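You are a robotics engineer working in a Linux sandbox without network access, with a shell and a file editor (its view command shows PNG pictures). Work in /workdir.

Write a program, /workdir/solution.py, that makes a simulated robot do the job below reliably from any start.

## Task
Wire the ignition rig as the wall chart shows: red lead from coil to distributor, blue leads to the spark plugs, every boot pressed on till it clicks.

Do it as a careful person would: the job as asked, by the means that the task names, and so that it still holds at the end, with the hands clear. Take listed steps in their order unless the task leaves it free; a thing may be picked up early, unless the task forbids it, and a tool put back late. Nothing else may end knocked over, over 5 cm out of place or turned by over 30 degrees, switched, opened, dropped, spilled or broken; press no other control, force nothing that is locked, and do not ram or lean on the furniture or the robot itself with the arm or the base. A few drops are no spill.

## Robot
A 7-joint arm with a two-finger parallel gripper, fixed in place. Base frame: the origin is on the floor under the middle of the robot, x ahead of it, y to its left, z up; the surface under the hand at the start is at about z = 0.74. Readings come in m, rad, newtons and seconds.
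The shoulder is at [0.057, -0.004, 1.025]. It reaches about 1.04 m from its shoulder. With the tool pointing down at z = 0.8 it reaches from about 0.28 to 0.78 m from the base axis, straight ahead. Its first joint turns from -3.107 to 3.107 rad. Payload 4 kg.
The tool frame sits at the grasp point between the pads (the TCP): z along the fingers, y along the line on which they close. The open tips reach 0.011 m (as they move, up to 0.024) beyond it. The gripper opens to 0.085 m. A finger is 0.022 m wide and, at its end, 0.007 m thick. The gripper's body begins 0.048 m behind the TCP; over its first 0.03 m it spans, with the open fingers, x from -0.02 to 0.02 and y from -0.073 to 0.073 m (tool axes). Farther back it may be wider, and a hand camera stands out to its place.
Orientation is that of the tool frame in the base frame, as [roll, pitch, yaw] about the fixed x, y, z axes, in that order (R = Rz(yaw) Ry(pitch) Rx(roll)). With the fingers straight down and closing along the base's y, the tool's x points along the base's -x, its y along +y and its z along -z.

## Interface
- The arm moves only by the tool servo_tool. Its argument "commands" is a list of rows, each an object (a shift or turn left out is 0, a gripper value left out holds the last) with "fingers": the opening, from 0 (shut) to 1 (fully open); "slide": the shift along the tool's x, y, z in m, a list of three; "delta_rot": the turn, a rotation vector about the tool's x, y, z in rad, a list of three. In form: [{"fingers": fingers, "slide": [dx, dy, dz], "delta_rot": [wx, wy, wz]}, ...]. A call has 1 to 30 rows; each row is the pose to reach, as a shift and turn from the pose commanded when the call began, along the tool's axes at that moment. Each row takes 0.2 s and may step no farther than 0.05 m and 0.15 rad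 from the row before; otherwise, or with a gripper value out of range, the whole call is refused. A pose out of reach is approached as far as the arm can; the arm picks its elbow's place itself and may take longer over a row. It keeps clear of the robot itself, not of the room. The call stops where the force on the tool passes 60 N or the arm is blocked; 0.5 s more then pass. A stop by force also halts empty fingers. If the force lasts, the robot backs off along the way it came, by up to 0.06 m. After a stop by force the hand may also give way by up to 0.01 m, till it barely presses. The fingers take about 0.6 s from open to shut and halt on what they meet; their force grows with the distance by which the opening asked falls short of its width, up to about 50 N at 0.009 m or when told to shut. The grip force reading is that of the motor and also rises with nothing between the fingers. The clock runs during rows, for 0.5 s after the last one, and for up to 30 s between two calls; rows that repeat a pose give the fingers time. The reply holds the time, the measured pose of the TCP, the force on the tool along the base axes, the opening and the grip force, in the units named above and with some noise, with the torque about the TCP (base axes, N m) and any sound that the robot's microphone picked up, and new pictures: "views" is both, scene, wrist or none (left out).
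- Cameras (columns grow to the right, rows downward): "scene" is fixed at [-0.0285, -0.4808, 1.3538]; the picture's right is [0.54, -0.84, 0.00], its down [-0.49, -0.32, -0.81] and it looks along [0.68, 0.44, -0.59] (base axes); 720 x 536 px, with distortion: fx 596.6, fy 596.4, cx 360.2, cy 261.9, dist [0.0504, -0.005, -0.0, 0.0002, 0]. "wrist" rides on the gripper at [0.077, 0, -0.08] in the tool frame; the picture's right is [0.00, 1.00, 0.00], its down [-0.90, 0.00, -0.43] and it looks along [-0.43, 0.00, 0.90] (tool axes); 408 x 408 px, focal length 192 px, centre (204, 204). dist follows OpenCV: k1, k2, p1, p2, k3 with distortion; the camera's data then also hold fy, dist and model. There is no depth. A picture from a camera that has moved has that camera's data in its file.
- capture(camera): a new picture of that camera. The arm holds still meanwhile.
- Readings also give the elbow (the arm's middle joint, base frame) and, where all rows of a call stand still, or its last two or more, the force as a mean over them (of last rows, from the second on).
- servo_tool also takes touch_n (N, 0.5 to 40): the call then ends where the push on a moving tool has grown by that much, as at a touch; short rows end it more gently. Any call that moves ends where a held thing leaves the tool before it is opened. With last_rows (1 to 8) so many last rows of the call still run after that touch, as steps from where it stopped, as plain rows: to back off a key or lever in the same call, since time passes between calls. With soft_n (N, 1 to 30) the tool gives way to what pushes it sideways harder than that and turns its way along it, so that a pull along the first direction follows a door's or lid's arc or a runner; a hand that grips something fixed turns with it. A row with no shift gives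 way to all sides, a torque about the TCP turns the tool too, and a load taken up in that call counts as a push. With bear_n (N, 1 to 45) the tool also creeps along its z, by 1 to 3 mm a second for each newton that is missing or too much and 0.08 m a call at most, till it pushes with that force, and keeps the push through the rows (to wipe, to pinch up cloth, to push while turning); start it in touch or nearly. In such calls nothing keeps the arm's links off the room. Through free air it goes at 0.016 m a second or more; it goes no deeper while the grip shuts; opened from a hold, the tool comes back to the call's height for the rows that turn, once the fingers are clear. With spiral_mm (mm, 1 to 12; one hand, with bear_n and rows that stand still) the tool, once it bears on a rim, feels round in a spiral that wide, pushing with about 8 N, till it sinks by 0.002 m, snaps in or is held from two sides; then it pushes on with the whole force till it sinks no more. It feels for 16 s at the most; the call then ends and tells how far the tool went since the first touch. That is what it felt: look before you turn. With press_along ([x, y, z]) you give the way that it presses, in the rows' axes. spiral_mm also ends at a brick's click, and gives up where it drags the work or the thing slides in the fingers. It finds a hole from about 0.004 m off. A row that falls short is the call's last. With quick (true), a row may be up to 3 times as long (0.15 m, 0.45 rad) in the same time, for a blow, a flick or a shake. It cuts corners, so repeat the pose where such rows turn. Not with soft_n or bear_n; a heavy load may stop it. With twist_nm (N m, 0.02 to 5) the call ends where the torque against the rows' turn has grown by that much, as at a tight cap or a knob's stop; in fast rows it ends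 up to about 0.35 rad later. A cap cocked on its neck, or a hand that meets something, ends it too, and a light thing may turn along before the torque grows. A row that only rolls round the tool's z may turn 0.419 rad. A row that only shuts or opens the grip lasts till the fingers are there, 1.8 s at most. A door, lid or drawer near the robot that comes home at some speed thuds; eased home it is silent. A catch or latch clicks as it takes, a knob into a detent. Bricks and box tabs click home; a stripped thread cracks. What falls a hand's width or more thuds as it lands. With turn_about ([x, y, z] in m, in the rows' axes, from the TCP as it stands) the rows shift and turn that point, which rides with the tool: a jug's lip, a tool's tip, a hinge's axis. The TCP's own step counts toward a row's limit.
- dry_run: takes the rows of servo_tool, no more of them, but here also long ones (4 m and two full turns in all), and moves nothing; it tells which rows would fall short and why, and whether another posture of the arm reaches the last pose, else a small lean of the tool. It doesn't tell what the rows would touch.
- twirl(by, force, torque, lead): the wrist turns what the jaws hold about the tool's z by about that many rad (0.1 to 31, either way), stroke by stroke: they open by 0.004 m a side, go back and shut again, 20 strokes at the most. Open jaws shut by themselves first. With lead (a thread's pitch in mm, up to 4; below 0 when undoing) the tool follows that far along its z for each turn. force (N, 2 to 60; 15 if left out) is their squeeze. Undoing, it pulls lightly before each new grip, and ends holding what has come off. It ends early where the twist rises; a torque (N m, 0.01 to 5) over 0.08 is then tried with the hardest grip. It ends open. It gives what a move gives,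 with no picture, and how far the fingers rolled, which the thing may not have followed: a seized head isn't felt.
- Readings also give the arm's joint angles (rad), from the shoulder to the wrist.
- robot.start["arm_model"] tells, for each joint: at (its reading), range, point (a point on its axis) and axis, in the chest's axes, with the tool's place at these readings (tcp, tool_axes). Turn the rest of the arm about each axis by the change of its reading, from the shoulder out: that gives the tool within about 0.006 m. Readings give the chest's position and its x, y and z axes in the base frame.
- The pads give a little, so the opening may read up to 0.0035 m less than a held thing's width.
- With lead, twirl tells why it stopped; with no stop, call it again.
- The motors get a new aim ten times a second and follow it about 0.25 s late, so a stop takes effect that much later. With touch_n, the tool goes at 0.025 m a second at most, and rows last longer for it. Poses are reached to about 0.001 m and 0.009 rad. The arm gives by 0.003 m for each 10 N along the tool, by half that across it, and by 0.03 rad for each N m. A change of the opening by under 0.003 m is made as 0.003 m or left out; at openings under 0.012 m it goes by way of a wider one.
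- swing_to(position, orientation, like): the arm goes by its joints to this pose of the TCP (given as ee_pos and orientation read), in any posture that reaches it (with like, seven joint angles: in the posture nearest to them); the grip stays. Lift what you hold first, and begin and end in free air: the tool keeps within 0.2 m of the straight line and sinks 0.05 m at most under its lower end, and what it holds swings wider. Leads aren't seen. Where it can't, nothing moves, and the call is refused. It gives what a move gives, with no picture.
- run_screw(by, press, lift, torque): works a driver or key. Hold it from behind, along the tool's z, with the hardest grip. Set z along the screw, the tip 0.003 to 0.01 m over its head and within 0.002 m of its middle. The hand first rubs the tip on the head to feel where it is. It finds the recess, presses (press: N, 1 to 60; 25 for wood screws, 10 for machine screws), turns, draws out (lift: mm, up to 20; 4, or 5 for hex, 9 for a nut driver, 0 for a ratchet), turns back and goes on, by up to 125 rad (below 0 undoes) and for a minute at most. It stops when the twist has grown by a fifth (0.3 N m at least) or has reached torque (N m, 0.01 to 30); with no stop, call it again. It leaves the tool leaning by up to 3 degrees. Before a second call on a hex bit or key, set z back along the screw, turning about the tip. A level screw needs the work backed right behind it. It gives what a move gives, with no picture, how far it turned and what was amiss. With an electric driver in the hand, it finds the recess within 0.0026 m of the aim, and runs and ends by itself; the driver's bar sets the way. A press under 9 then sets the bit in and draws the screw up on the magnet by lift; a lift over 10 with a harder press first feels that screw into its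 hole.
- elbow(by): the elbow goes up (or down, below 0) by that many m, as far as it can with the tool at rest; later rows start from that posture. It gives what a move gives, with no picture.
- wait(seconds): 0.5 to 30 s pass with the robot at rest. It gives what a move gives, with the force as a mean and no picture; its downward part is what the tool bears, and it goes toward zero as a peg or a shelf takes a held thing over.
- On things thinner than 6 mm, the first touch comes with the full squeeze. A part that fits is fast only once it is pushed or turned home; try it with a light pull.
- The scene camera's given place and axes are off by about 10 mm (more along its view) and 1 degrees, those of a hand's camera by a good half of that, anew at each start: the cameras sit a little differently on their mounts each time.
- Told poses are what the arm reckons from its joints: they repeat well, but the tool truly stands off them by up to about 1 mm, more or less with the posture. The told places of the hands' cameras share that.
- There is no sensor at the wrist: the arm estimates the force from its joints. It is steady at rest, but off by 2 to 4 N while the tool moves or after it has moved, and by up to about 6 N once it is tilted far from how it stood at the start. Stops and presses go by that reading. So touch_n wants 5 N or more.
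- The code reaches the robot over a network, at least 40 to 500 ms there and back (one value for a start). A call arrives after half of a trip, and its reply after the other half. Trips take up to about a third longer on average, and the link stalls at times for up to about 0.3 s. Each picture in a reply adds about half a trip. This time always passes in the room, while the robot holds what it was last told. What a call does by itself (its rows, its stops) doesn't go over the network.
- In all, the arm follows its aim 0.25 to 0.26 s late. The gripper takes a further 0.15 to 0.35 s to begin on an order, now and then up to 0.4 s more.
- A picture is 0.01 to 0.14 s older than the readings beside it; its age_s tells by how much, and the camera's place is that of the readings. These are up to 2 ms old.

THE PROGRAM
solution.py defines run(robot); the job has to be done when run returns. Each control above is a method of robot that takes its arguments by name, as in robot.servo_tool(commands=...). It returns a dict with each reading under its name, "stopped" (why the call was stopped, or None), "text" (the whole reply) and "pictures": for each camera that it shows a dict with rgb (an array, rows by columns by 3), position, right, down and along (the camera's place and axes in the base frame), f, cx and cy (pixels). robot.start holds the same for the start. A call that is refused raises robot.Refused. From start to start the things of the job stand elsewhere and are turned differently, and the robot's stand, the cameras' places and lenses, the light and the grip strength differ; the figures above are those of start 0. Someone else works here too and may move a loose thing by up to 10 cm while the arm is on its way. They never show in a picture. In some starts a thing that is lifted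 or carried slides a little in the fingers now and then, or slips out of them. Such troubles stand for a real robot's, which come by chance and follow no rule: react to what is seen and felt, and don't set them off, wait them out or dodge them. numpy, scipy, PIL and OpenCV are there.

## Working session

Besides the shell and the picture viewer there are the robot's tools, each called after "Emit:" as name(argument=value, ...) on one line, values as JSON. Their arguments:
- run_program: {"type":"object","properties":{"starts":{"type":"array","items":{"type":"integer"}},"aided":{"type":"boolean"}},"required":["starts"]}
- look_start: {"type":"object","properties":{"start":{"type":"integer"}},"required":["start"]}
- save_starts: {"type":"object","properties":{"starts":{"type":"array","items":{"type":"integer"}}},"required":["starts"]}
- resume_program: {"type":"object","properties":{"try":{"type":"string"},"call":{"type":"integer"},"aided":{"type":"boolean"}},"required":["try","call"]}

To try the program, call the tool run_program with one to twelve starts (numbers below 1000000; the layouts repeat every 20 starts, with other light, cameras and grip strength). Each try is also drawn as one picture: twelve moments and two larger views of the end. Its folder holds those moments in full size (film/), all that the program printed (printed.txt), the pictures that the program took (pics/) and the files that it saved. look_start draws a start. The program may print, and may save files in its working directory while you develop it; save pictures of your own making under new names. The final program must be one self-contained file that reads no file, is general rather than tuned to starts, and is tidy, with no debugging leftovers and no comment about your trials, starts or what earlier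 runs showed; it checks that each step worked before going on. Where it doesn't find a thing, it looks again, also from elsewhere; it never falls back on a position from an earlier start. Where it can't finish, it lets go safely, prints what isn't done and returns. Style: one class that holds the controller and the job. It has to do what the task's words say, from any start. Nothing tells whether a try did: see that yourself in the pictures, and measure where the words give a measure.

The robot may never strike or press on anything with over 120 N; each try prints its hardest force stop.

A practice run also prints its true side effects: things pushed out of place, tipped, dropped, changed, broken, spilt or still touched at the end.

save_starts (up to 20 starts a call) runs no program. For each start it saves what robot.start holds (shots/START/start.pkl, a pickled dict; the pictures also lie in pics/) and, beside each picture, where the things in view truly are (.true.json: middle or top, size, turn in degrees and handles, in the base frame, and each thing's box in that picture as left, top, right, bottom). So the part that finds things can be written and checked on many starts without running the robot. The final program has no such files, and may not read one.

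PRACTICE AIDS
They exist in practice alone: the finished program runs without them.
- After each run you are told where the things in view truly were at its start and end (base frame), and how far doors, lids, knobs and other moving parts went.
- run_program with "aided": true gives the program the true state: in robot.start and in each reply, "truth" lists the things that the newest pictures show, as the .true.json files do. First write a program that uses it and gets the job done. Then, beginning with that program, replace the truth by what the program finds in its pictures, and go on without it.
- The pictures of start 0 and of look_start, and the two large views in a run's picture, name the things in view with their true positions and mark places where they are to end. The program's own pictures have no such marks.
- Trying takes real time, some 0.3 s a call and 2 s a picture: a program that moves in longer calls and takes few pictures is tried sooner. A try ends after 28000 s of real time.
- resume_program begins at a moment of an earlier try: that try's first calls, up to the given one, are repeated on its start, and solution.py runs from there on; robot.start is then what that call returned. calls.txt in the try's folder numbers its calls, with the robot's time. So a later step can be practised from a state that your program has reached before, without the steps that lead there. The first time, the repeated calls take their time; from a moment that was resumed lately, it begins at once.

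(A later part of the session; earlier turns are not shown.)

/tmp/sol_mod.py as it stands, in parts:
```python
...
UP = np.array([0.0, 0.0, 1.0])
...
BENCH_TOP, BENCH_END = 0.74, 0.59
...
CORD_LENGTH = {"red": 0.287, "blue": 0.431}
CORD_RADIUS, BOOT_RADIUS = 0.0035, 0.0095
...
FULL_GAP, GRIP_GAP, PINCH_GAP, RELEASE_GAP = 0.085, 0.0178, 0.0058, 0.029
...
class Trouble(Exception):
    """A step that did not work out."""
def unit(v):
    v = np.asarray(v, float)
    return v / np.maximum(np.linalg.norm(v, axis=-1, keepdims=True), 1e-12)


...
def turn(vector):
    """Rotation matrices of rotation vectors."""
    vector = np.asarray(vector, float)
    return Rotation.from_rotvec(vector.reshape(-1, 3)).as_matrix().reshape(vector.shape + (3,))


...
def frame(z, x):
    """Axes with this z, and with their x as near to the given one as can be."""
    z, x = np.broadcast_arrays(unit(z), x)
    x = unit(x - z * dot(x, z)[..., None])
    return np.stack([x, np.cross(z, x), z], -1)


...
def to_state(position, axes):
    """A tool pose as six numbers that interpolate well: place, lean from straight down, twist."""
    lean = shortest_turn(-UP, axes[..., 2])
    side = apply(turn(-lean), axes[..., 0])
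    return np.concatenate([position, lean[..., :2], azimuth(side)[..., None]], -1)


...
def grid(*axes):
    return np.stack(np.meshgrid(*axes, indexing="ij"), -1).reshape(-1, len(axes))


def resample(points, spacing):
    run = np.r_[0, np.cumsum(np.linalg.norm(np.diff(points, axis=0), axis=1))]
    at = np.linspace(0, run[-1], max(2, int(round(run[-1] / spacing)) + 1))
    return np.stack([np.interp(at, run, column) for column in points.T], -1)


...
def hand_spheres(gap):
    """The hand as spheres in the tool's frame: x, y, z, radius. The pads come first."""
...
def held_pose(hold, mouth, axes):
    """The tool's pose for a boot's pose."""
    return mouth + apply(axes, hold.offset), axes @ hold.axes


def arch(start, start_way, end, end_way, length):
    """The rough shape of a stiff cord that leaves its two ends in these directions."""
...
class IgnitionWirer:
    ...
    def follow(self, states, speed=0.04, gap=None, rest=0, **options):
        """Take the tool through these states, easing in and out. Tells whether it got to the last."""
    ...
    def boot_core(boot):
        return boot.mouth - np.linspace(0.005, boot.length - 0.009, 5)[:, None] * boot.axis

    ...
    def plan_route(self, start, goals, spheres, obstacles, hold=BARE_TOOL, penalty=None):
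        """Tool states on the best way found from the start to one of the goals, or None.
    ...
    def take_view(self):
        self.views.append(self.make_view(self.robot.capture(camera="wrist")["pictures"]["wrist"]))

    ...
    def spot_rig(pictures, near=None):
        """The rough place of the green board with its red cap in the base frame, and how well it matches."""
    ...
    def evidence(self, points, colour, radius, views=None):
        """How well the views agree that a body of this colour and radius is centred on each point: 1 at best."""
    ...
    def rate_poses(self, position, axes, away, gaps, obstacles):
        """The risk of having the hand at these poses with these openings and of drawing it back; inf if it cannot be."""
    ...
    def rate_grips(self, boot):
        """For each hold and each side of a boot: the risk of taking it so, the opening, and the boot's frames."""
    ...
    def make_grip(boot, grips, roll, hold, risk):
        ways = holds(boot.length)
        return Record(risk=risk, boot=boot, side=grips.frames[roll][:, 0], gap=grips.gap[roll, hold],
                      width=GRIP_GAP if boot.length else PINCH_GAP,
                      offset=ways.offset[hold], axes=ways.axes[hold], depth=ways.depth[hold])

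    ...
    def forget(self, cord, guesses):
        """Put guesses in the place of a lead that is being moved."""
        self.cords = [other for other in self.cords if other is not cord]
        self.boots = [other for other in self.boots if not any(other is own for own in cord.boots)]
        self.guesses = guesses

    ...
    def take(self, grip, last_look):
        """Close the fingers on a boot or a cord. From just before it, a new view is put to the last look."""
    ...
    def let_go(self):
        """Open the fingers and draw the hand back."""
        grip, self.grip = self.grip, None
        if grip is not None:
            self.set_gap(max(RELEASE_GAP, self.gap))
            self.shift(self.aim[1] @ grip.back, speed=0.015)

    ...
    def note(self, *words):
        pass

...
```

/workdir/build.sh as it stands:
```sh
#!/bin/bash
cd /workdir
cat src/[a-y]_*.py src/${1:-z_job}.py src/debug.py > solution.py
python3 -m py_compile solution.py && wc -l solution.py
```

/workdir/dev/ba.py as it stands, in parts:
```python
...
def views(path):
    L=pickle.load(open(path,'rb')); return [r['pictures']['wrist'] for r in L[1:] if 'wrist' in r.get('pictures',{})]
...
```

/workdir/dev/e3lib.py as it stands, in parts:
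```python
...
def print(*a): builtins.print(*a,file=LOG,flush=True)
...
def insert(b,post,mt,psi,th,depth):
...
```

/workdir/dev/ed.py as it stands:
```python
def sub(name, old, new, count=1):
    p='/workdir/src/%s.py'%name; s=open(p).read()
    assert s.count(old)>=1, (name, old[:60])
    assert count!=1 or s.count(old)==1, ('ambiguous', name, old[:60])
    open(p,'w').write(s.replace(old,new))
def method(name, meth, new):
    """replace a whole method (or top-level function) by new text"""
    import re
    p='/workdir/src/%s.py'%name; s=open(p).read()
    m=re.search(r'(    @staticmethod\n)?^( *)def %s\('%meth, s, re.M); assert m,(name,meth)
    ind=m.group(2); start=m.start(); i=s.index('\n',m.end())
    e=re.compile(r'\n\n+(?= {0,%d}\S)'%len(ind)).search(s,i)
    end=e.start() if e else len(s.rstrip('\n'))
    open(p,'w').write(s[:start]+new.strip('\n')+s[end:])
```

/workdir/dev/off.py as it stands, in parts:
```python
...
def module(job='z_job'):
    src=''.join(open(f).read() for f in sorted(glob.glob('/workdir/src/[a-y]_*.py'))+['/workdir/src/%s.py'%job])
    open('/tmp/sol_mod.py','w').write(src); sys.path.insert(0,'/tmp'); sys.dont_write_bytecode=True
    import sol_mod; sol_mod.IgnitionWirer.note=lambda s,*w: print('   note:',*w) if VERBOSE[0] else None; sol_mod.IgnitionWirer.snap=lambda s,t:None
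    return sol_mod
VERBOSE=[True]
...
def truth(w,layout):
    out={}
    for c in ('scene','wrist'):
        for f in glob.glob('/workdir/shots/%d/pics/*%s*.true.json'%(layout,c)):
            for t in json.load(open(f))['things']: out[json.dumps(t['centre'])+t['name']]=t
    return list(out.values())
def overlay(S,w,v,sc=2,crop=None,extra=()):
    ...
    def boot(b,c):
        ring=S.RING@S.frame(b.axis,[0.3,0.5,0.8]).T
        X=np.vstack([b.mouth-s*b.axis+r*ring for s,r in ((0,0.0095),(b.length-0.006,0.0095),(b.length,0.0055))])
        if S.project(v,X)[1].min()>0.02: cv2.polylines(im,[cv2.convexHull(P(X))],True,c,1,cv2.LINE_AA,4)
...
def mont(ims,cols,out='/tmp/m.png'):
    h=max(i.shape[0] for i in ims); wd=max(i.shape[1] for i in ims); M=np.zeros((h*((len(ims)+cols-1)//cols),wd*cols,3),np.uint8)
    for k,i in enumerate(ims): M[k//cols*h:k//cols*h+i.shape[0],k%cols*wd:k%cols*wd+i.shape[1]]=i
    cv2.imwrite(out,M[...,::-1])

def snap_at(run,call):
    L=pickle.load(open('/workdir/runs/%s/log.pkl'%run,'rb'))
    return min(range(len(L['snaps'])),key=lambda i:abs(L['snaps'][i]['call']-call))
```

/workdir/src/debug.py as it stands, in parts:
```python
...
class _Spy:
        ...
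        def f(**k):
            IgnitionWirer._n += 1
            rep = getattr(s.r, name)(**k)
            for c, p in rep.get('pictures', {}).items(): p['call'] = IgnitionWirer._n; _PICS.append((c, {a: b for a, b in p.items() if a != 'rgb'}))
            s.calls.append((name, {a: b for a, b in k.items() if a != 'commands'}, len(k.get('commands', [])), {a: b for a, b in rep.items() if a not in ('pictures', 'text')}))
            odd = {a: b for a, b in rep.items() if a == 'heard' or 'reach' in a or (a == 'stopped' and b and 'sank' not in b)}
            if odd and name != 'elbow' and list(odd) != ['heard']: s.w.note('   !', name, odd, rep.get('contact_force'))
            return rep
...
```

```bash
cd /workdir; python3 - <<'E'
import sys; sys.path.insert(0,'/workdir/dev')
from ed import *
method('e_handle','lift_clear','''
    def plan_setting_down(self, cord, boot, grip):
        """The risk, the shift and the twist of the best way to take a pinched lead's boot into the open."""
        other = cord.boots[cord.boots[0] is boot]
        position, axes = held_pose(grip, grip.boot.mouth, frame(grip.boot.axis, grip.side))
        places = grid(np.arange(-0.3, 0.5, 0.03), np.arange(0.11, self.wall - 0.08, 0.025), np.radians([-50, -25, 0, 25, 50]))
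        span = np.linalg.norm(places[:, :2] - other.mouth[:2], axis=1) / CORD_LENGTH[cord.colour]
        keep = (span < 0.7 if other.post else span < 1.6) & (np.linalg.norm(places[:, :2] - boot.mouth[:2], axis=1) > 0.04)
        places, span = places[keep], span[keep]
        twists, lowest = places[:, 2], min(self.boot_core(boot)[:, 2].min(), position[2])
        mouths = np.c_[places[:, :2], np.full(len(places), boot.mouth[2] + BENCH_TOP + 0.014 - lowest)]
        turns = turn(twists[:, None] * UP)
        positions, obstacles = mouths + turns @ (position - boot.mouth), self.obstacles(cord=cord)
        away = turns @ unit(frame(grip.boot.axis, grip.side)[:, 0] - axes[:, 2])
        risks = self.rate_poses(positions, turns @ axes, away, (RELEASE_GAP,), obstacles)
        risks += 40 * np.clip(0.04 - np.minimum(obstacles[1](mouths), obstacles[2](mouths)), 0, None)
        risks += 100 * (places[:, 1] - 0.15) ** 2 + 0.5 * twists ** 2 - 2 * places[:, 0]
        risks += 30 * (span - 0.58) ** 2 if other.post else 10 * (span - 1.2) ** 2
        return risks.min(), positions[risks.argmin()] - position, twists[risks.argmin()]

    def lift_clear(self, cord, boot):
        """Take a lead by its cord, near a boot that cannot be taken, and set that boot down in the open."""
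        line = resample(cord.points if cord.boots[0] is boot else cord.points[::-1], 0.004)
        choices = []
        for index, way in grid(np.arange(4, 45, 7), (1, -1)):
            axis = way * unit(line[index - 2] - line[index + 2])
            spot = Record(mouth=line[index] + 0.011 * axis, axis=axis, length=0.0)
            grips = self.rate_grips(spot)
            for flat in np.argsort(grips.risk, axis=None)[:32:8]:
                grip = self.make_grip(spot, grips, *np.unravel_index(flat, grips.risk.shape), grips.risk.flat[flat])
                if np.isfinite(grip.risk):
                    risk, shift, twist = self.plan_setting_down(cord, boot, grip)
                    choices.append((grip.risk + risk + 0.03 * index, grip, index, shift, twist))
        risk, grip, index, shift, twist = min(choices, key=lambda choice: choice[0], default=[np.inf] * 5)
        if not np.isfinite(risk):
            raise Trouble("a lead cannot be taken anywhere")
        self.note("lift clear", boot.mouth, "index", index, "risk", risk, grip.risk, "depth", grip.depth, "by", shift, twist)

        def last_look():
            if self.evidence(line[index - 3:index + 4], cord.colour, 0.007, self.views[-1:]).mean() < -0.4:
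                raise Trouble("the cord is not where it was")

        self.snap("lift")
        self.take(grip, last_look)
        load = (np.vstack([self.boot_core(boot), line[:index + 1]]) - self.aim[0]) @ self.aim[1]
        spheres = np.vstack([hand_spheres(PINCH_GAP), np.c_[load, np.full(len(load), BOOT_RADIUS)]])
        start = to_state(self.aim[0] + 0.05 * UP, self.aim[1])
        route = self.plan_route(start, (start + np.r_[shift, 0, 0, twist])[None], spheres, self.obstacles(cord=cord))
        if route is None:
            raise Trouble("no way to carry the lead")
        self.follow(route, speed=0.02)
        self.shift(-0.05 * UP, speed=0.006, touch_n=8)
        load = self.aim[0] + load @ self.aim[1].T
        other = cord.boots[cord.boots[0] is boot]
        rest = arch(load[-1], unit(load[-1] - load[-2]), other.mouth - other.length * other.axis, -other.axis,
                    CORD_LENGTH[cord.colour] - 0.004 * index)
        self.forget(cord, [np.vstack([load, rest])])
        self.let_go()
''')
E
./build.sh; python3 - <<'E'
import sys; sys.path.insert(0,'/workdir/dev')
from off import *
S=module()
w,L,pics=load(S,'009_start3',snap_at('009_start3',309)); c=[c for c in w.cords if c.boots[0].post=='tower 1'][0]
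w.take=lambda *a:1/0; t=time.time()
try: w.lift_clear(c,c.boots[1])
except ZeroDivisionError: print(time.time()-t)
E
```

```text
1404 solution.py
   note: lift clear [0.011  0.0251 0.754 ] index 18 risk 0.556761622921108 0.08547459979907178 depth 0.011 by [ 0.0732  0.1515 -0.0044] -0.4363323129985824
3.007343053817749
```

Emit:
run_program(starts=[1,2,3,11,13,18])

```text
start 1: the program ran to its end; ended at 1841 s after 931 calls; force stops 0; side effects: none; picture: runs/013_start1/film.png
truly, at the start (base frame, m): red ignition lead middle [0.373, -0.604, 0.745]; red lead short boot middle [0.526, -0.586, 0.749], turned -85.0 degrees; red lead short boot middle [0.219, -0.622, 0.749], turned -83.0 degrees; blue ignition lead middle [0.402, -0.463, 0.745]; blue lead short boot middle [0.626, -0.461, 0.749], turned -90.0 degrees; blue lead long boot middle [0.169, -0.46, 0.749], turned -90.0 degrees; blue ignition lead middle [0.319, -0.497, 0.745]; blue lead short boot middle [0.543, -0.487, 0.749], turned -88.0 degrees; blue lead long boot middle [0.086, -0.503, 0.749], turned -88.0 degrees; blue ignition lead middle [0.296, -0.582, 0.749]; blue lead short boot middle [0.519, -0.557, 0.749], turned -85.0 degrees; blue lead long boot middle [0.064, -0.583, 0.749], turned -93.0 degrees; blue ignition lead middle [0.393, -0.6, 0.749]; blue lead short boot middle [0.61, -0.655, 0.749], turned 76.0 degrees; blue lead long boot middle [0.163, -0.563, 0.749], turned -98.0 degrees
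truly, at the end (base frame, m): red ignition lead middle [0.316, -0.585, 0.745]; red lead short boot middle [0.47, -0.584, 0.749], turned -92.0 degrees; red lead short boot middle [0.162, -0.594, 0.749], turned -83.0 degrees; blue ignition lead middle [0.402, -0.463, 0.745]; blue lead short boot middle [0.626, -0.461, 0.749], turned -90.0 degrees; blue lead long boot middle [0.169, -0.46, 0.749], turned -90.0 degrees; blue ignition lead middle [0.326, -0.495, 0.745]; blue lead short boot middle [0.55, -0.486, 0.749], turned -87.0 degrees; blue lead long boot middle [0.094, -0.497, 0.749], turned -88.0 degrees; blue ignition lead middle [0.026, -0.509, 0.745]; blue lead short boot middle [0.247, -0.546, 0.749], turned -100.0 degrees; blue lead long boot middle [-0.203, -0.464, 0.749], turned -101.0 degrees; blue ignition lead middle [0.03, -0.574, 0.745]; blue lead short boot middle [0.253, -0.593, 0.755], turned -98.0 degrees; blue lead long boot middle [-0.202, -0.577, 0.749], turned -85.0 degrees
seated 0 troubles 0

start 2: the program ran to its end; ended at 527 s after 222 calls; force stops 0; side effects: none; picture: runs/013_start2/film.png
truly, at the start (base frame, m): red ignition lead middle [0.653, -0.324, 0.745]; red lead short boot middle [0.765, -0.218, 0.749], turned -47.0 degrees; red lead short boot middle [0.54, -0.428, 0.749], turned -47.0 degrees; blue ignition lead middle [0.581, -0.071, 0.749]; blue lead short boot middle [0.786, 0.01, 0.749], turned -61.0 degrees; blue lead long boot middle [0.354, -0.093, 0.751], turned -105.0 degrees; blue ignition lead middle [0.545, -0.203, 0.745]; blue lead short boot middle [0.713, -0.054, 0.749], turned -49.0 degrees; blue lead long boot middle [0.369, -0.356, 0.749], turned -49.0 degrees; blue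 ignition lead middle [0.631, -0.175, 0.745]; blue lead short boot middle [0.79, -0.017, 0.749], turned -46.0 degrees; blue lead long boot middle [0.462, -0.335, 0.749], turned -46.0 degrees; blue ignition lead middle [0.603, -0.313, 0.745]; blue lead short boot middle [0.728, -0.128, 0.749], turned -35.0 degrees; blue lead long boot middle [0.468, -0.503, 0.749], turned -35.0 degrees
truly, at the end (base frame, m): red ignition lead middle [0.653, -0.324, 0.745]; red lead short boot middle [0.765, -0.218, 0.749], turned -47.0 degrees; red lead short boot middle [0.54, -0.428, 0.749], turned -47.0 degrees; blue ignition lead middle [0.581, -0.071, 0.749]; blue lead short boot middle [0.786, 0.01, 0.749], turned -61.0 degrees; blue lead long boot middle [0.354, -0.093, 0.751], turned -105.0 degrees; blue ignition lead middle [0.545, -0.203, 0.745]; blue lead short boot middle [0.713, -0.054, 0.749], turned -49.0 degrees; blue lead long boot middle [0.369, -0.356, 0.749], turned -49.0 degrees; blue ignition lead middle [0.631, -0.175, 0.745]; blue lead short boot middle [0.79, -0.017, 0.749], turned -46.0 degrees; blue lead long boot middle [0.462, -0.335, 0.749], turned -46.0 degrees; blue ignition lead middle [0.603, -0.313, 0.745]; blue lead short boot middle [0.728, -0.128, 0.749], turned -35.0 degrees; blue lead long boot middle [0.468, -0.504, 0.749], turned -35.0 degrees
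seated 0 troubles 6

start 3: the program ran to its end; ended at 84 s after 39 calls; force stops 0; side effects: none; picture: runs/013_start3/film.png
truly, at the start (base frame, m): red ignition lead middle [0.691, -0.19, 0.745]; red lead short boot middle [0.784, -0.067, 0.749], turned -38.0 degrees; red lead short boot middle [0.597, -0.312, 0.749], turned -37.0 degrees; blue ignition lead middle [0.589, -0.128, 0.745]; blue lead short boot middle [0.749, 0.029, 0.749], turned -46.0 degrees; blue lead long boot middle [0.42, -0.288, 0.749], turned -46.0 degrees; blue ignition lead middle [0.519, -0.257, 0.745]; blue lead short boot middle [0.678, -0.099, 0.749], turned -46.0 degrees; blue lead long boot middle [0.351, -0.417, 0.749], turned -46.0 degrees; blue ignition lead middle [0.639, -0.173, 0.745]; blue lead short boot middle [0.803, -0.019, 0.749], turned -47.0 degrees; blue lead long boot middle [0.466, -0.329, 0.749], turned -47.0 degrees; blue ignition lead middle [0.64, -0.296, 0.745]; blue lead short boot middle [0.813, -0.154, 0.749], turned -51.0 degrees; blue lead long boot middle [0.457, -0.44, 0.749], turned -51.0 degrees
truly, at the end (base frame, m): red ignition lead middle [0.691, -0.19, 0.745]; red lead short boot middle [0.597, -0.312, 0.749], turned -37.0 degrees; blue ignition lead middle [0.589, -0.128, 0.745]; blue lead short boot middle [0.749, 0.029, 0.749], turned -46.0 degrees; blue lead long boot middle [0.42, -0.288, 0.749], turned -46.0 degrees; blue ignition lead middle [0.519, -0.257, 0.745]; blue lead short boot middle [0.678, -0.099, 0.749], turned -46.0 degrees; blue lead long boot middle [0.351, -0.417, 0.749], turned -46.0 degrees; blue ignition lead middle [0.639, -0.173, 0.745]; blue lead short boot middle [0.803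, -0.019, 0.749], turned -47.0 degrees; blue lead long boot middle [0.466, -0.329, 0.749], turned -47.0 degrees; blue ignition lead middle [0.64, -0.296, 0.745]; blue lead long boot middle [0.457, -0.44, 0.749], turned -51.0 degrees
CRASH

start 11: the program ran to its end; ended at 927 s after 416 calls; force stops 0; side effects: none; picture: runs/013_start11/film.png
truly, at the start (base frame, m): red ignition lead middle [0.498, 0.321, 0.756]; red lead short boot middle [0.647, 0.36, 0.749], turned 100.0 degrees; red lead short boot middle [0.35, 0.279, 0.757], turned 115.0 degrees; blue ignition lead middle [0.457, 0.379, 0.745]; blue lead short boot middle [0.46, 0.603, 0.749], turned -1.0 degrees; blue lead long boot middle [0.45, 0.146, 0.749], turned -1.0 degrees; blue ignition lead middle [0.505, 0.174, 0.745]; blue lead short boot middle [0.486, 0.398, 0.749], turned 3.0 degrees; blue lead long boot middle [0.527, -0.058, 0.749], turned 7.0 degrees; blue ignition lead middle [0.601, 0.324, 0.75]; blue lead short boot middle [0.608, 0.545, 0.749], turned 172.0 degrees; blue lead long boot middle [0.666, 0.107, 0.75], turned 30.0 degrees; blue ignition lead middle [0.597, 0.229, 0.748]; blue lead short boot middle [0.517, 0.437, 0.75], turned 20.0 degrees; blue lead long boot middle [0.639, 0.002, 0.749], turned 7.0 degrees
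truly, at the end (base frame, m): red ignition lead middle [0.345, 0.415, 0.927]; red lead short boot middle [0.35, 0.485, 0.852], turned 173.0 degrees; red lead short boot middle [0.35, 0.35, 0.852], turned 26.0 degrees; blue ignition lead middle [0.342, 0.302, 0.953]; blue lead short boot middle [0.327, 0.373, 0.845], turned -18.0 degrees; blue lead long boot middle [0.35, 0.235, 0.829], turned -106.0 degrees; blue ignition lead middle [0.345, 0.249, 0.953]; blue lead short boot middle [0.327, 0.327, 0.844], turned 13.0 degrees; blue lead long boot middle [0.35, 0.18, 0.83], turned -147.0 degrees; blue ignition lead middle [0.361, 0.196, 0.939]; blue lead short boot middle [0.373, 0.327, 0.845], turned -157.0 degrees; blue lead long boot middle [0.35, 0.07, 0.83], turned 74.0 degrees; blue ignition lead middle [0.363, 0.246, 0.941]; blue lead short boot middle [0.373, 0.372, 0.845], turned -161.0 degrees; blue lead long boot middle [0.35, 0.125, 0.83], turned 82.0 degrees
seated 10 troubles 0

start 13: the program ran to its end; ended at 362 s after 178 calls; force stops 0; side effects: none; picture: runs/013_start13/film.png
truly, at the start (base frame, m): red ignition lead middle [0.725, -0.284, 0.745]; red lead short boot middle [0.843, -0.184, 0.749], turned -50.0 degrees; red lead short boot middle [0.607, -0.382, 0.749], turned -50.0 degrees; blue ignition lead middle [0.68, -0.094, 0.745]; blue lead short boot middle [0.832, 0.07, 0.749], turned -43.0 degrees; blue lead long boot middle [0.519, -0.262, 0.749], turned -43.0 degrees; blue ignition lead middle [0.577, -0.256, 0.745]; blue lead short boot middle [0.74, -0.102, 0.749], turned -47.0 degrees; blue lead long boot middle [0.404, -0.412, 0.749], turned -47.0 degrees; blue ignition lead middle [0.746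, -0.22, 0.745]; blue lead short boot middle [0.931, -0.094, 0.749], turned -51.0 degrees; blue lead long boot middle [0.545, -0.336, 0.749], turned -58.0 degrees; blue ignition lead middle [0.674, -0.273, 0.748]; blue lead short boot middle [0.815, -0.097, 0.749], turned 141.0 degrees; blue lead long boot middle [0.531, -0.457, 0.749], turned -39.0 degrees
truly, at the end (base frame, m): red ignition lead middle [0.725, -0.284, 0.745]; red lead short boot middle [0.607, -0.382, 0.749], turned -50.0 degrees; blue ignition lead middle [0.68, -0.094, 0.745]; blue lead long boot middle [0.519, -0.262, 0.749], turned -43.0 degrees; blue ignition lead middle [0.577, -0.256, 0.745]; blue lead long boot middle [0.404, -0.412, 0.749], turned -47.0 degrees; blue ignition lead middle [0.746, -0.22, 0.745]; blue lead long boot middle [0.545, -0.336, 0.749], turned -58.0 degrees; blue ignition lead middle [0.67, -0.272, 0.747]; blue lead long boot middle [0.524, -0.454, 0.749], turned -38.0 degrees
seated 0 troubles 6

start 18: the program ran to its end; ended at 121 s after 50 calls; force stops 0; side effects: ig lead0 b is still touched; picture: runs/013_start18/film.png
truly, at the start (base frame, m): red ignition lead middle [0.787, -0.219, 0.745]; red lead short boot middle [0.897, -0.111, 0.749], turned -46.0 degrees; red lead short boot middle [0.675, -0.325, 0.749], turned -46.0 degrees; blue ignition lead middle [0.72, -0.153, 0.747]; blue lead short boot middle [0.899, -0.022, 0.75], turned -60.0 degrees; blue lead long boot middle [0.51, -0.25, 0.749], turned -70.0 degrees; blue ignition lead middle [0.691, -0.196, 0.754]; blue lead short boot middle [0.871, -0.068, 0.75], turned -62.0 degrees; blue lead long boot middle [0.532, -0.364, 0.753], turned -85.0 degrees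; blue ignition lead middle [0.799, -0.157, 0.748]; blue lead short boot middle [0.982, -0.029, 0.749], turned -53.0 degrees; blue lead long boot middle [0.599, -0.275, 0.749], turned -61.0 degrees; blue ignition lead middle [0.776, -0.19, 0.744]; blue lead short boot middle [0.928, -0.026, 0.749], turned -41.0 degrees; blue lead long boot middle [0.612, -0.356, 0.749], turned -44.0 degrees
truly, at the end (base frame, m): red ignition lead middle [0.83, 0.108, 0.907]; red lead short boot middle [0.95, 0.131, 0.842], turned -79.0 degrees; red lead short boot middle [0.732, 0.096, 0.856], turned 142.0 degrees; blue ignition lead middle [0.72, -0.153, 0.747]; blue lead short boot middle [0.899, -0.022, 0.75], turned -60.0 degrees; blue lead long boot middle [0.51, -0.25, 0.749], turned -70.0 degrees; blue ignition lead middle [0.691, -0.197, 0.754]; blue lead short boot middle [0.871, -0.068, 0.75], turned -62.0 degrees; blue lead long boot middle [0.532, -0.364, 0.753], turned -84.0 degrees; blue ignition lead middle [0.797, -0.154, 0.748]; blue lead short boot middle [0.972, -0.015, 0.749], turned -48.0 degrees; blue lead long boot middle [0.599, -0.275, 0.749], turned -61.0 degrees; blue ignition lead middle [0.776, -0.19, 0.744]; blue lead short boot middle [0.928, -0.026, 0.749], turned -41.0 degrees; blue lead long boot middle [0.612, -0.356, 0.749], turned -44.0 degrees
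CRASH
```

```bash
cd /workdir; python3 dev/sum.py 013
```

```text
013_start1 ('930', '1837', '410') surveys 32 | 31:pull 87:pull 121:pull 155:pull 188:pull 222:pull 255:pull 290:pull 325:pull 363:pull 400:pull 437:pull 470:pull 504:pull 536:pull 572:pull 606:pull 645:pull 678:pull 713:pull 749:pull 781:pull 813:pull 846:pull 882:pull 915:pull
013_start2 ('221', '522', '177') surveys 15 | 30:pull 30:LIFT 35:TROUBLE something is under the fingers 81:pull 81:TROUBLE a lead cannot be taken anywhere 121:pull 121:TROUBLE a lead cannot be taken anywhere 163:pull 163:LIFT 169:TROUBLE something is under the fingers 191:pull 191:LIFT 196:TROUBLE something is under the fingers 220:pull 220:TROUBLE a lead cannot be taken anywhere
013_start3 ('39', '84', '20') surveys 0 | 
013_start11 ('414', '914', '158') surveys 12 | 46:coil(r0.76 f7) 89:C(r0.67 f11) 125:T1(r0.58 f7) 145:seat tower 1 -0.2888527009037663 0.42056583757805577 [-0.0005 -0.0003  163:P1(r0.62 f19) 204:T2(r0.69 f13) 243:P2(r0.62 f18) 281:T3(r2.39 f7) 319:P3(r0.61 f17) 337:seat tower 2 -0.25990369398586854 0.594648854423757 [-0.0007 -0.0006 - 357:T4(r1.68 f8) 395:P4(r0.51 f15) 414:seat tower 1 -0.22277567558744735 0.25043431875921124 [-0.0002 -0.0007
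013_start13 ('177', '356', '89') surveys 7 | 36:TROUBLE something is under the fingers 63:TROUBLE something is under the fingers 91:TROUBLE something is under the fingers 117:TROUBLE something is under the fingers 147:TROUBLE something is under the fingers 174:TROUBLE something is under the fingers
013_start18 ('50', '121', '22') surveys 1 | CRASH TypeError: 'NoneType' object is not subscriptable
```

```bash
cd /workdir; tail -12 runs/013_start3/log.txt | cut -c1-200; echo; grep -v -e "scene after" runs/013_start13/log.txt | sed -n 1,200p | grep -v route | head -22 | cut -c1-230; echo; grep -v -e route -e "scene after" runs/013_start1/log.txt | grep -e choice -e pull -e "plan " | head -14 | cut -c1-200; echo;  grep -v -e route -e "scene after" runs/013_start2/log.txt | head -24 | cut -c1-220; python3 - <<'E'
import pickle
L=pickle.load(open('/workdir/runs/013_start18/log.pkl','rb')); print(L['calls'][-2])
E
```

```text
    try: w.work()
         ~~~~~~^^
  File "solution.py", line 1344, in work
    self.locate_rig()
    ~~~~~~~~~~~~~~~^^
  File "solution.py", line 615, in locate_rig
    self.travel(np.r_[place[:2], 1.15], swing @ self.axes, rest=1)
    ~~~~~~~~~~~^^^^^^^^^^^^^^^^^^^^^^^^^^^^^^^^^^^^^^^^^^^^^^^^^^^
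  File "solution.py", line 473, in travel
    raise Trouble("no way to a pose")
<run_path>.Trouble: no way to a pose


[0 t=0 cpu=4] spot [ 0.57  -0.08   0.     3.927] 0.68495065
[13 t=27 cpu=7] fit 32 34 0.08996394947380883 [-0.0007  0.0026  0.0027  0.0075  0.0068  0.0003  0.5537 -0.0817  0.0003  3.9294] [3 4 2 2 3 3 4 3 4 4]
[26 t=46 cpu=8] bench -0.14799999999999985 0.3340000000000006 -0.2019143279499288 0.21032833939374557
[26 t=46 cpu=16] leads [('blue', 0.81, [0.73, 0.73]), ('blue', 0.81, [0.81, 0.75]), ('blue', 0.79, [0.79, 0.76]), ('red', 0.79, [0.7, 0.73]), ('blue', 0.79, [0.82, 0.8])] 10
[26 t=46 cpu=16] plan coil [0.1883 0.2429 0.7534] [ 0.9339 -0.29    0.2091] risk 5.31 grip 4.73 slant 80.0 side -1.0 depth 0.005 gap 0.036 e0 -27.0 e1 [-110.] spin [-83.] swing -101.0
[26 t=46 cpu=17] plan coil [-0.1474  0.2771  0.749 ] [-0.995   0.0997  0.0001] risk inf grip inf slant 28.0 side 1.0 depth 0.005 gap 0.036 e0 174.0 e1 [] spin [] swing 40.0
[26 t=46 cpu=17] choice [0.1883 0.2429 0.7534] 5.31193777102099 0 [3.05, 3.5]
[30 t=61 cpu=18] refit 0.49 there 0.59 moved 1.9 turned 12.4 doubt 0.35
[30 t=61 cpu=18] plan coil [0.1891 0.2466 0.7508] [ 0.9904 -0.1095  0.0844] risk 4.2 grip 4.06 slant 70.0 side -1.0 depth 0.005 gap 0.036 e0 -16.0 e1 [-110.] spin [-94.] swing -102.0
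[33 t=69 cpu=19] refit 0.44 there 0.55 moved 0.1 turned 0.1 doubt 0.25
[35 t=71 cpu=19]    ! servo_tool {'stopped': "stopped in row 4: the force on the tool changed by as much as was asked; the commanded pose now lies on the row's line, as far along as the tool got"} [1.3, 0.4, 0.3]
[35 t=73 cpu=19] at boot [-1.6 -0.8  3.8] [-1.2  0.6  0.3] [-0.4  1.1 -0.   0.9  0.5  1.2  0.8]
[36 t=73 cpu=19] TROUBLE something is under the fingers
[53 t=100 cpu=27] leads [('red', 0.8, [0.69, 0.6]), ('blue', 0.79, [0.73, 0.82]), ('blue', 0.78, [0.81, 0.66]), ('blue', 0.76, [0.63, 0.85]), ('blue', 0.74, [0.84, 0.45])] 10
[53 t=100 cpu=27] plan coil [0.1881 0.2473 0.749 ] [ 0.9963 -0.0857 -0.    ] risk 4.32 grip 4.18 slant 70.0 side -1.0 depth 0.005 gap 0.028 e0 -15.0 e1 [-110.] spin [-95.] swing -102.0
[53 t=100 cpu=27] plan coil [-0.146   0.2768  0.749 ] [-0.9955  0.0946  0.    ] risk inf grip inf slant 28.0 side 1.0 depth 0.005 gap 0.036 e0 175.0 e1 [] spin [] swing 40.0
[53 t=100 cpu=27] choice [0.1881 0.2473 0.749 ] 4.3186759094057185 0 [3.04, 3.5]
[57 t=112 cpu=29] refit 0.51 there 0.59 moved 0.8 turned 1.4 doubt 0.24
[57 t=112 cpu=29] plan coil [0.1886 0.2473 0.749 ] [ 0.9975 -0.0708  0.0001] risk 4.58 grip 4.44 slant 70.0 side -1.0 depth 0.005 gap 0.028 e0 -14.0 e1 [-110.] spin [-96.] swing -102.0
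[60 t=121 cpu=30] refit 0.53 there 0.56 moved 0.1 turned 0.1 doubt 0.19
[62 t=123 cpu=30]    ! servo_tool {'stopped': "stopped in row 4: the force on the tool changed by as much as was asked; the commanded pose now lies on the row's line, as far along as the tool got"} [0.4, 1.2, 0.5]
[62 t=124 cpu=30] at boot [-1.  -1.   5.8] [-1.1 -0.6  0.5] [-0.4  1.1  0.1  1.   0.4  1.1  0.9]

[26 t=53 cpu=17] plan coil [-0.2069  0.2351  0.749 ] [-1.      0.0008  0.0002] risk 3.5 grip 3.5 slant 60.0 side 1.0 depth 0.0075 gap 0.028 e0 180.0 e1 [-120.] spin [60.] swing 35.0
[26 t=53 cpu=17] plan coil [0.128  0.2734 0.749 ] [0.992  0.1262 0.    ] risk 2.4 grip 2.36 slant 60.0 side -1.0 depth 0.005 gap 0.028 e0 -3.0 e1 [-120.] spin [-117.] swing -102.0
[26 t=53 cpu=17] choice [0.128  0.2734 0.749 ] 2.39523154944781 1 [7.03, 6.42]
[31 t=74 cpu=19] pull out [0.1939 0.2096 0.749 ] risk 0.9390072872248516 to [0.56   0.15   0.7505] [0.0767 0.2008 0.7505] slant 60.0
[82 t=181 cpu=64] plan coil [-0.1858  0.2393  0.749 ] [-1.      0.0056  0.0002] risk 5.21 grip 5.21 slant 50.0 side 1.0 depth 0.005 gap 0.036 e0 180.0 e1 [-120.] spin [60.] swing 34.0
[82 t=181 cpu=64] plan coil [0.1501 0.2646 0.749 ] [ 0.9805  0.1964 -0.0002] risk 5.26 grip 4.8 slant 34.0 side 1.0 depth 0.005 gap 0.036 e0 1.0 e1 [0.] spin [-1.] swing -105.0
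[82 t=181 cpu=64] choice [0.1501 0.2646 0.749 ] 5.319401239923063 2 [11.05, 11.05]
[87 t=202 cpu=66] pull out [0.3271 0.2281 0.749 ] risk 0.8323244649420339 to [0.56   0.25   0.7505] [0.0767 0.1992 0.7505] slant 50.0
[117 t=255 cpu=78] plan coil [-0.1857  0.2391  0.749 ] [-1.     -0.0064 -0.    ] risk 0.64 grip 0.64 slant 60.0 side 1.0 depth 0.0075 gap 0.036 e0 -180.0 e1 [-120.] spin [60.] swing 34.0
[117 t=255 cpu=79] plan coil [0.1499 0.2644 0.749 ] [0.9734 0.229  0.0001] risk 4.96 grip 4.93 slant 50.0 side -1.0 depth 0.0075 gap 0.036 e0 13.0 e1 [-120.] spin [-133.] swing -105.0
[117 t=255 cpu=79] choice [-0.1857  0.2391  0.749 ] 0.6417677603692244 1 [4.65, 7.05]
[121 t=274 cpu=80] pull out [0.5602 0.1473 0.749 ] risk 0.7419021734996423 to [0.56   0.09   0.7505] [0.0846 0.191  0.7505] slant 60.0
[151 t=323 cpu=91] plan coil [-0.1712  0.2394  0.7492] [-0.997   0.0474 -0.0619] risk 0.64 grip 0.64 slant 60.0 side 1.0 depth 0.0075 gap 0.036 e0 -173.0 e1 [-120.] spin [53.] swing 34.0
[151 t=323 cpu=92] plan coil [0.1637 0.2581 0.749 ] [ 0.9807  0.1952 -0.015 ] risk 4.91 grip 4.36 slant 34.0 side 1.0 depth 0.0075 gap 0.036 e0 11.0 e1 [0.] spin [-11.] swing -107.0

[0 t=0 cpu=4] spot [ 0.445 -0.125  0.     3.927] 0.6205508
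[12 t=25 cpu=7] fit 35 37 0.17228407440864238 [ 0.0041 -0.0022  0.004  -0.0049  0.012  -0.0043  0.4479 -0.1171  0.0003  3.929 ] [3 3 1 1 4 5 5 4 5 4]
[25 t=47 cpu=9] bench -0.14999999999999986 0.3340000000000006 -0.17788458946123342 0.2292914772870848
[25 t=47 cpu=17] leads [('red', 0.81, [0.74, 0.86]), ('blue', 0.8, [0.83, 0.89]), ('blue', 0.8, [0.75, 0.85]), ('blue', 0.79, [0.89, 0.71]), ('blue', 0.58, [0.88, 0.78])] 10
[25 t=47 cpu=17] plan coil [-0.1677  0.295   0.749 ] [-0.9986  0.0527  0.    ] risk inf grip inf slant 28.0 side 1.0 depth 0.005 gap 0.036 e0 177.0 e1 [] spin [] swing 42.0
[25 t=47 cpu=17] plan coil [0.1687 0.2825 0.749 ] [ 0.9985 -0.055   0.0001] risk inf grip inf slant 28.0 side 1.0 depth 0.005 gap 0.036 e0 -3.0 e1 [] spin [] swing -100.0
[25 t=47 cpu=17] choice [-0.1677  0.295   0.749 ] inf 0 [3.5, 3.5]
[30 t=66 cpu=19] refit 0.6 there 0.59 moved 1.1 turned 1.1 doubt 0.3
[30 t=66 cpu=19] pull out [0.1685 0.2831 0.749 ] risk inf to [0.56   0.09   0.7505] [0.2255 0.1611 0.7505] slant 28.0
[30 t=66 cpu=19] lift clear [0.1685 0.2831 0.749 ] index 4 risk 4.918813516128147 4.818957028507268 depth 0.002 by [ 0.0415 -0.1231  0.005 ] 0.0
[34 t=73 cpu=20]    ! servo_tool {'stopped': "stopped in row 4: the force on the tool changed by as much as was asked; the commanded pose now lies on the row's line, as far along as the tool got"} [-1.7, 0.3, 3.0]
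[34 t=74 cpu=20] at boot [-0.5 -1.2  5.6] [ 1.  -1.4  3. ] [-0.9  0.9 -0.4  1.5  0.6  0.4  1. ]
[35 t=74 cpu=20] TROUBLE something is under the fingers
[52 t=101 cpu=31] leads [('red', 0.81, [0.72, 0.76]), ('blue', 0.81, [0.73, 0.69]), ('blue', 0.8, [0.6, 0.87]), ('blue', 0.79, [0.77, 0.64]), ('blue', 0.53, [0.61, 0.32])] 10
[57 t=123 cpu=41] leads [('red', 0.83, [0.7, 0.8]), ('blue', 0.81, [0.69, 0.87]), ('blue', 0.81, [0.6, 0.78]), ('blue', 0.8, [0.62, 0.84]), ('blue', 0.5, [0.61, 0.52])] 10
[70 t=154 cpu=52] leads [('red', 0.82, [0.82, 0.71]), ('blue', 0.8, [0.89, 0.48]), ('blue', 0.79, [0.6, 0.54]), ('blue', 0.76, [0.77, 0.49]), ('blue', 0.52, [0.61, 0.18])] 10
[75 t=176 cpu=62] leads [('red', 0.82, [0.84, 0.68]), ('blue', 0.78, [0.89, 0.73]), ('blue', 0.77, [0.62, 0.49]), ('blue', 0.77, [0.8, 0.47]), ('blue', 0.47, [0.56, 0.38])] 10
[75 t=176 cpu=62] plan coil [-0.1679  0.2952  0.7491] [-0.9994  0.0353  0.0048] risk inf grip inf slant 28.0 side 1.0 depth 0.005 gap 0.036 e0 178.0 e1 [] spin [] swing 42.0
[75 t=176 cpu=62] plan coil [0.1685 0.2838 0.749 ] [ 0.9998 -0.0198 -0.0001] risk inf grip inf slant 28.0 side 1.0 depth 0.005 gap 0.036 e0 -1.0 e1 [] spin [] swing -100.0
[75 t=176 cpu=62] choice [-0.1679  0.2952  0.7491] inf 0 [3.5, 3.5]
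[81 t=200 cpu=63] refit 0.52 there 0.59 moved 0.3 turned 2.1 doubt 0.29
[81 t=200 cpu=64] pull out [0.1686 0.2837 0.749 ] risk inf to [0.56   0.09   0.7505] [0.2255 0.1611 0.7505] slant 28.0
[81 t=200 cpu=64] TROUBLE a lead cannot be taken anywhere
[94 t=220 cpu=75] leads [('red', 0.81, [0.83, 0.68]), ('blue', 0.8, [0.68, 0.9]), ('blue', 0.79, [0.72, 0.58]), ('blue', 0.79, [0.66, 0.69]), ('blue', 0.44, [0.54, 0.48])] 10
('servo_tool', {'bear_n': 15, 'spiral_mm': 5, 'press_along': [-0.9396926207859084, 3.096282380624302e-17, 0.34202014332566866]}, 4, {'stopped': None, 'time_s': 121.3, 'ee_pos': [0.7232, 0.1152, 0.8611], 'orientation': [3.072, -1.244, -1.112], 'contact_force': [-2.8, 6.6, 9.7], 'mean force': [-2.16, -0.29, 10.01], 'moment': [0.44, 0.54, 0.01], 'finger_gap': 0.0184, 'gripper_force': 50.6, 'joint angles': [0.761, 1.349, 0.459, 0.813, 0.768, 1.415, -2.03], 'elbow': [0.3621, 0.279, 1.1148], "joints allow a turn about the tool's z of": [1.571, -5.236], 'the tool went since the first touch': [0.0011, 0.0011, -0.004], 'chest position': [-0.0001, 0.0003, 1.0247], 'chest axes': [[1.0, 0.0, 0.0002], [0.0, 1.0, -0.0002], [-0.0002, 0.0002, 1.0]]})
```

```bash
cd /workdir; grep -v route runs/013_start3/log.txt | head -8 | cut -c1-220; grep route runs/013_start3/log.txt | head -8 | cut -c1-200; python3 - <<'E'
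import sys; sys.path.insert(0,'/workdir/dev')
from off import *
S=module()
ims=[]
for run,c in (('013_start13',36),('013_start2',35),('013_start1',151)):
    w,L,pics=load(S,run,snap_at(run,c)); ims+= [overlay(S,w,v,1) for v in (w.views[-1],w.views[-2],w.views[1])]
mont(ims,3)
E
```

```text
[0 t=0 cpu=4] spot [ 0.48  -0.07   0.     3.927] 0.6623631
[12 t=27 cpu=7] fit 31 34 0.18391014876515904 [-0.0015  0.001   0.0016  0.0054 -0.0047 -0.014   0.4832 -0.0819 -0.0045  3.9328] [2 3 0 0 2 5 5 4 5 5]
[18 t=39 cpu=9] fit 39 45 0.28238473929012914 [-0.0009  0.0012 -0.0036  0.0027 -0.0058 -0.0123  0.4841 -0.0821  0.0002  3.9308] [3 4 0 0 4 6 6 5 6 5]
[21 t=43 cpu=13] spot [ 0.48  -0.07   0.     3.927] 0.66388893
[32 t=69 cpu=16] fit 28 30 0.12797739553951068 [-0.001   0.001  -0.0033  0.0021 -0.004  -0.0127  0.4841 -0.0822  0.0003  3.9313] [3 3 0 0 3 4 4 3 4 4]
[39 t=84 cpu=18] fit 37 41 0.15427857081613813 [-0.0009  0.0012 -0.0032  0.0027 -0.0045 -0.0117  0.4839 -0.0821  0.0001  3.9298] [4 5 0 0 5 5 5 3 5 5]
[39 t=84 cpu=20] Traceback (most recent call last):
  File "solution.py", line 1391, in run
[0 t=0 cpu=4]    route 1.73 0.0 1.0 [-1.2  0.3  0.   1.5 -0.   1.3 -1.9] [-0.3  0.5 -0.3  1.   0.1  1.8 -2.4] top 1.09
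[2 t=8 cpu=5]    route 1.66 0.0 1.0 [-0.3  0.5 -0.3  1.   0.1  1.8 -2.4] [ 0.1  0.7 -0.6  1.3  0.5  1.5 -1.6] top 1.09
[5 t=14 cpu=5]    route 1.26 0.0 1.0 [ 0.3  0.7 -0.2  1.3  0.3  1.5 -1.5] [-0.2  0.6 -0.4  1.3  0.3  1.3 -0.5] top 0.96
[7 t=17 cpu=5]    route 1.3 0.0 1.0 [-0.2  0.6 -0.4  1.3  0.3  1.3 -0.5] [-1.1  0.4 -0.8  1.8  0.1  0.9  0.7] top 0.96
[10 t=23 cpu=6]    route 1.4 0.0 1.0 [-0.5  0.3 -0.1  1.8 -0.2  0.9  1.1] [-0.6  0.8 -0.4  1.4 -0.   1.2  2. ] top 0.96
[12 t=27 cpu=7]    route 1.18 0.0 1.0 [-0.6  0.8 -0.4  1.4 -0.   1.2  2. ] [-0.   0.4 -0.1  1.9  0.4  0.5  1.3] top 0.93
[14 t=31 cpu=8]    route 1.17 0.0 1.0 [ 0.   0.4 -0.1  1.9  0.4  0.5  1.3] [-0.2  0.6 -0.1  1.6 -0.1  0.9  1.1] top 0.93
[16 t=35 cpu=8]    route 1.5 0.04 1.0 [-0.2  0.6 -0.1  1.6 -0.1  0.9  1.1] [-1.4  0.3  0.   2.3 -0.4  0.7  2. ] top 0.89
```

View /tmp/m.png

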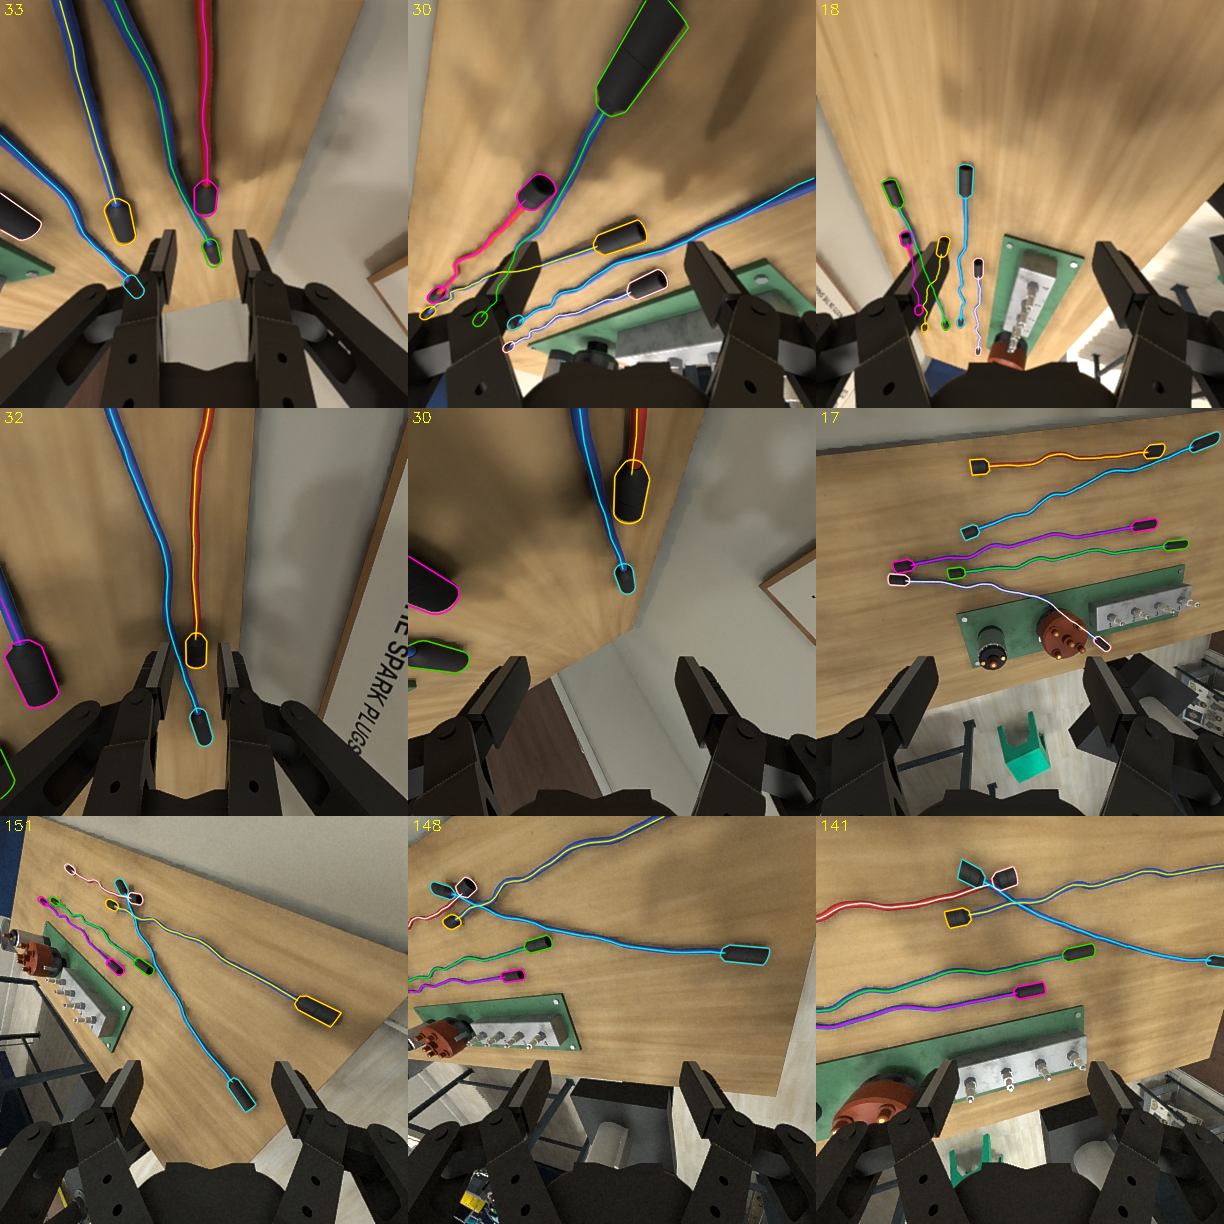

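```bash
cd /workdir; python3 - <<'E'
import sys; sys.path.insert(0,'/workdir/dev')
from off import *
S=module(); VERBOSE[0]=False
im=np.full((5*250,4*320,3),255,np.uint8)
for lay in range(20):
    st=pickle.load(open('shots/%d/start.pkl'%lay,'rb'))
    place,m=max((S.IgnitionWirer.spot_rig([p]) for p in st['pictures'].values()),key=lambda f:f[1])
    R=S.turn(place[3]*S.UP); T=truth(None,lay)
    P=lambda c:((np.array(c)-place[:3])@R)
    px=lambda q:(int(lay%4*320+140+q[0]*290),int(lay//4*250+120-q[1]*290))
    cv2.rectangle(im,px((-0.257,-0.065)),px((0.257,0.065)),(0,150,0)); cv2.rectangle(im,px((-0.47,-0.148)),px((0.6,0.334)),(150,100,0))
    cv2.circle(im,px(P([0.057,0,0])),4,(0,0,0),-1); cv2.putText(im,str(lay),px((-0.45,-0.25)),0,0.6,(0,0,0),1)
    out=[]
    for t in T:
        q=P(t['centre']); col=(255,0,0) if 'red' in t['name'] else (0,0,255)
        if 'boot' in t['name']: cv2.circle(im,px(q),5 if 'long' in t['name'] else 3,col,-1)
        if 'red' in t['name'] and 'boot' in t['name']: out.append(q[:2].round(2).tolist())
    ys=[P(t['centre'])[1] for t in T if 'boot' in t['name']]
    print(lay,out,'max y %.3f'%max(ys))
cv2.imwrite('/tmp/m.png',im[...,::-1])
E
```

```text
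0 [[-0.2, 0.24], [0.11, 0.26]] max y 0.263
1 [[-0.18, 0.26], [0.13, 0.29]] max y 0.325
2 [[-0.16, 0.29], [0.15, 0.28]] max y 0.292
3 [[-0.22, 0.21], [0.09, 0.25]] max y 0.295
4 [[-0.25, 0.27], [0.05, 0.31]] max y 0.326
5 [[0.29, -0.09], [0.06, 0.11]] max y 0.283
6 [[-0.31, 0.27], [-0.0, 0.24]] max y 0.316
7 [[-0.27, 0.25], [0.04, 0.25]] max y 0.284
8 [[-0.17, 0.3], [0.13, 0.24]] max y 0.304
9 [[-0.25, 0.29], [0.06, 0.24]] max y 0.295
10 [[-0.21, 0.26], [0.1, 0.24]] max y 0.257
11 [[-0.08, 0.3], [0.0, 0.0]] max y 0.321
12 [[-0.14, 0.29], [0.16, 0.23]] max y 0.286
13 [[-0.12, 0.27], [0.19, 0.24]] max y 0.267
14 [[-0.15, 0.23], [0.15, 0.23]] max y 0.278
15 [[-0.23, 0.3], [0.08, 0.29]] max y 0.304
16 [[-0.25, 0.23], [0.05, 0.31]] max y 0.308
17 [[-0.26, 0.29], [0.05, 0.27]] max y 0.286
18 [[-0.15, 0.27], [0.16, 0.27]] max y 0.276
19 [[-0.24, 0.24], [0.07, 0.26]] max y 0.256
```

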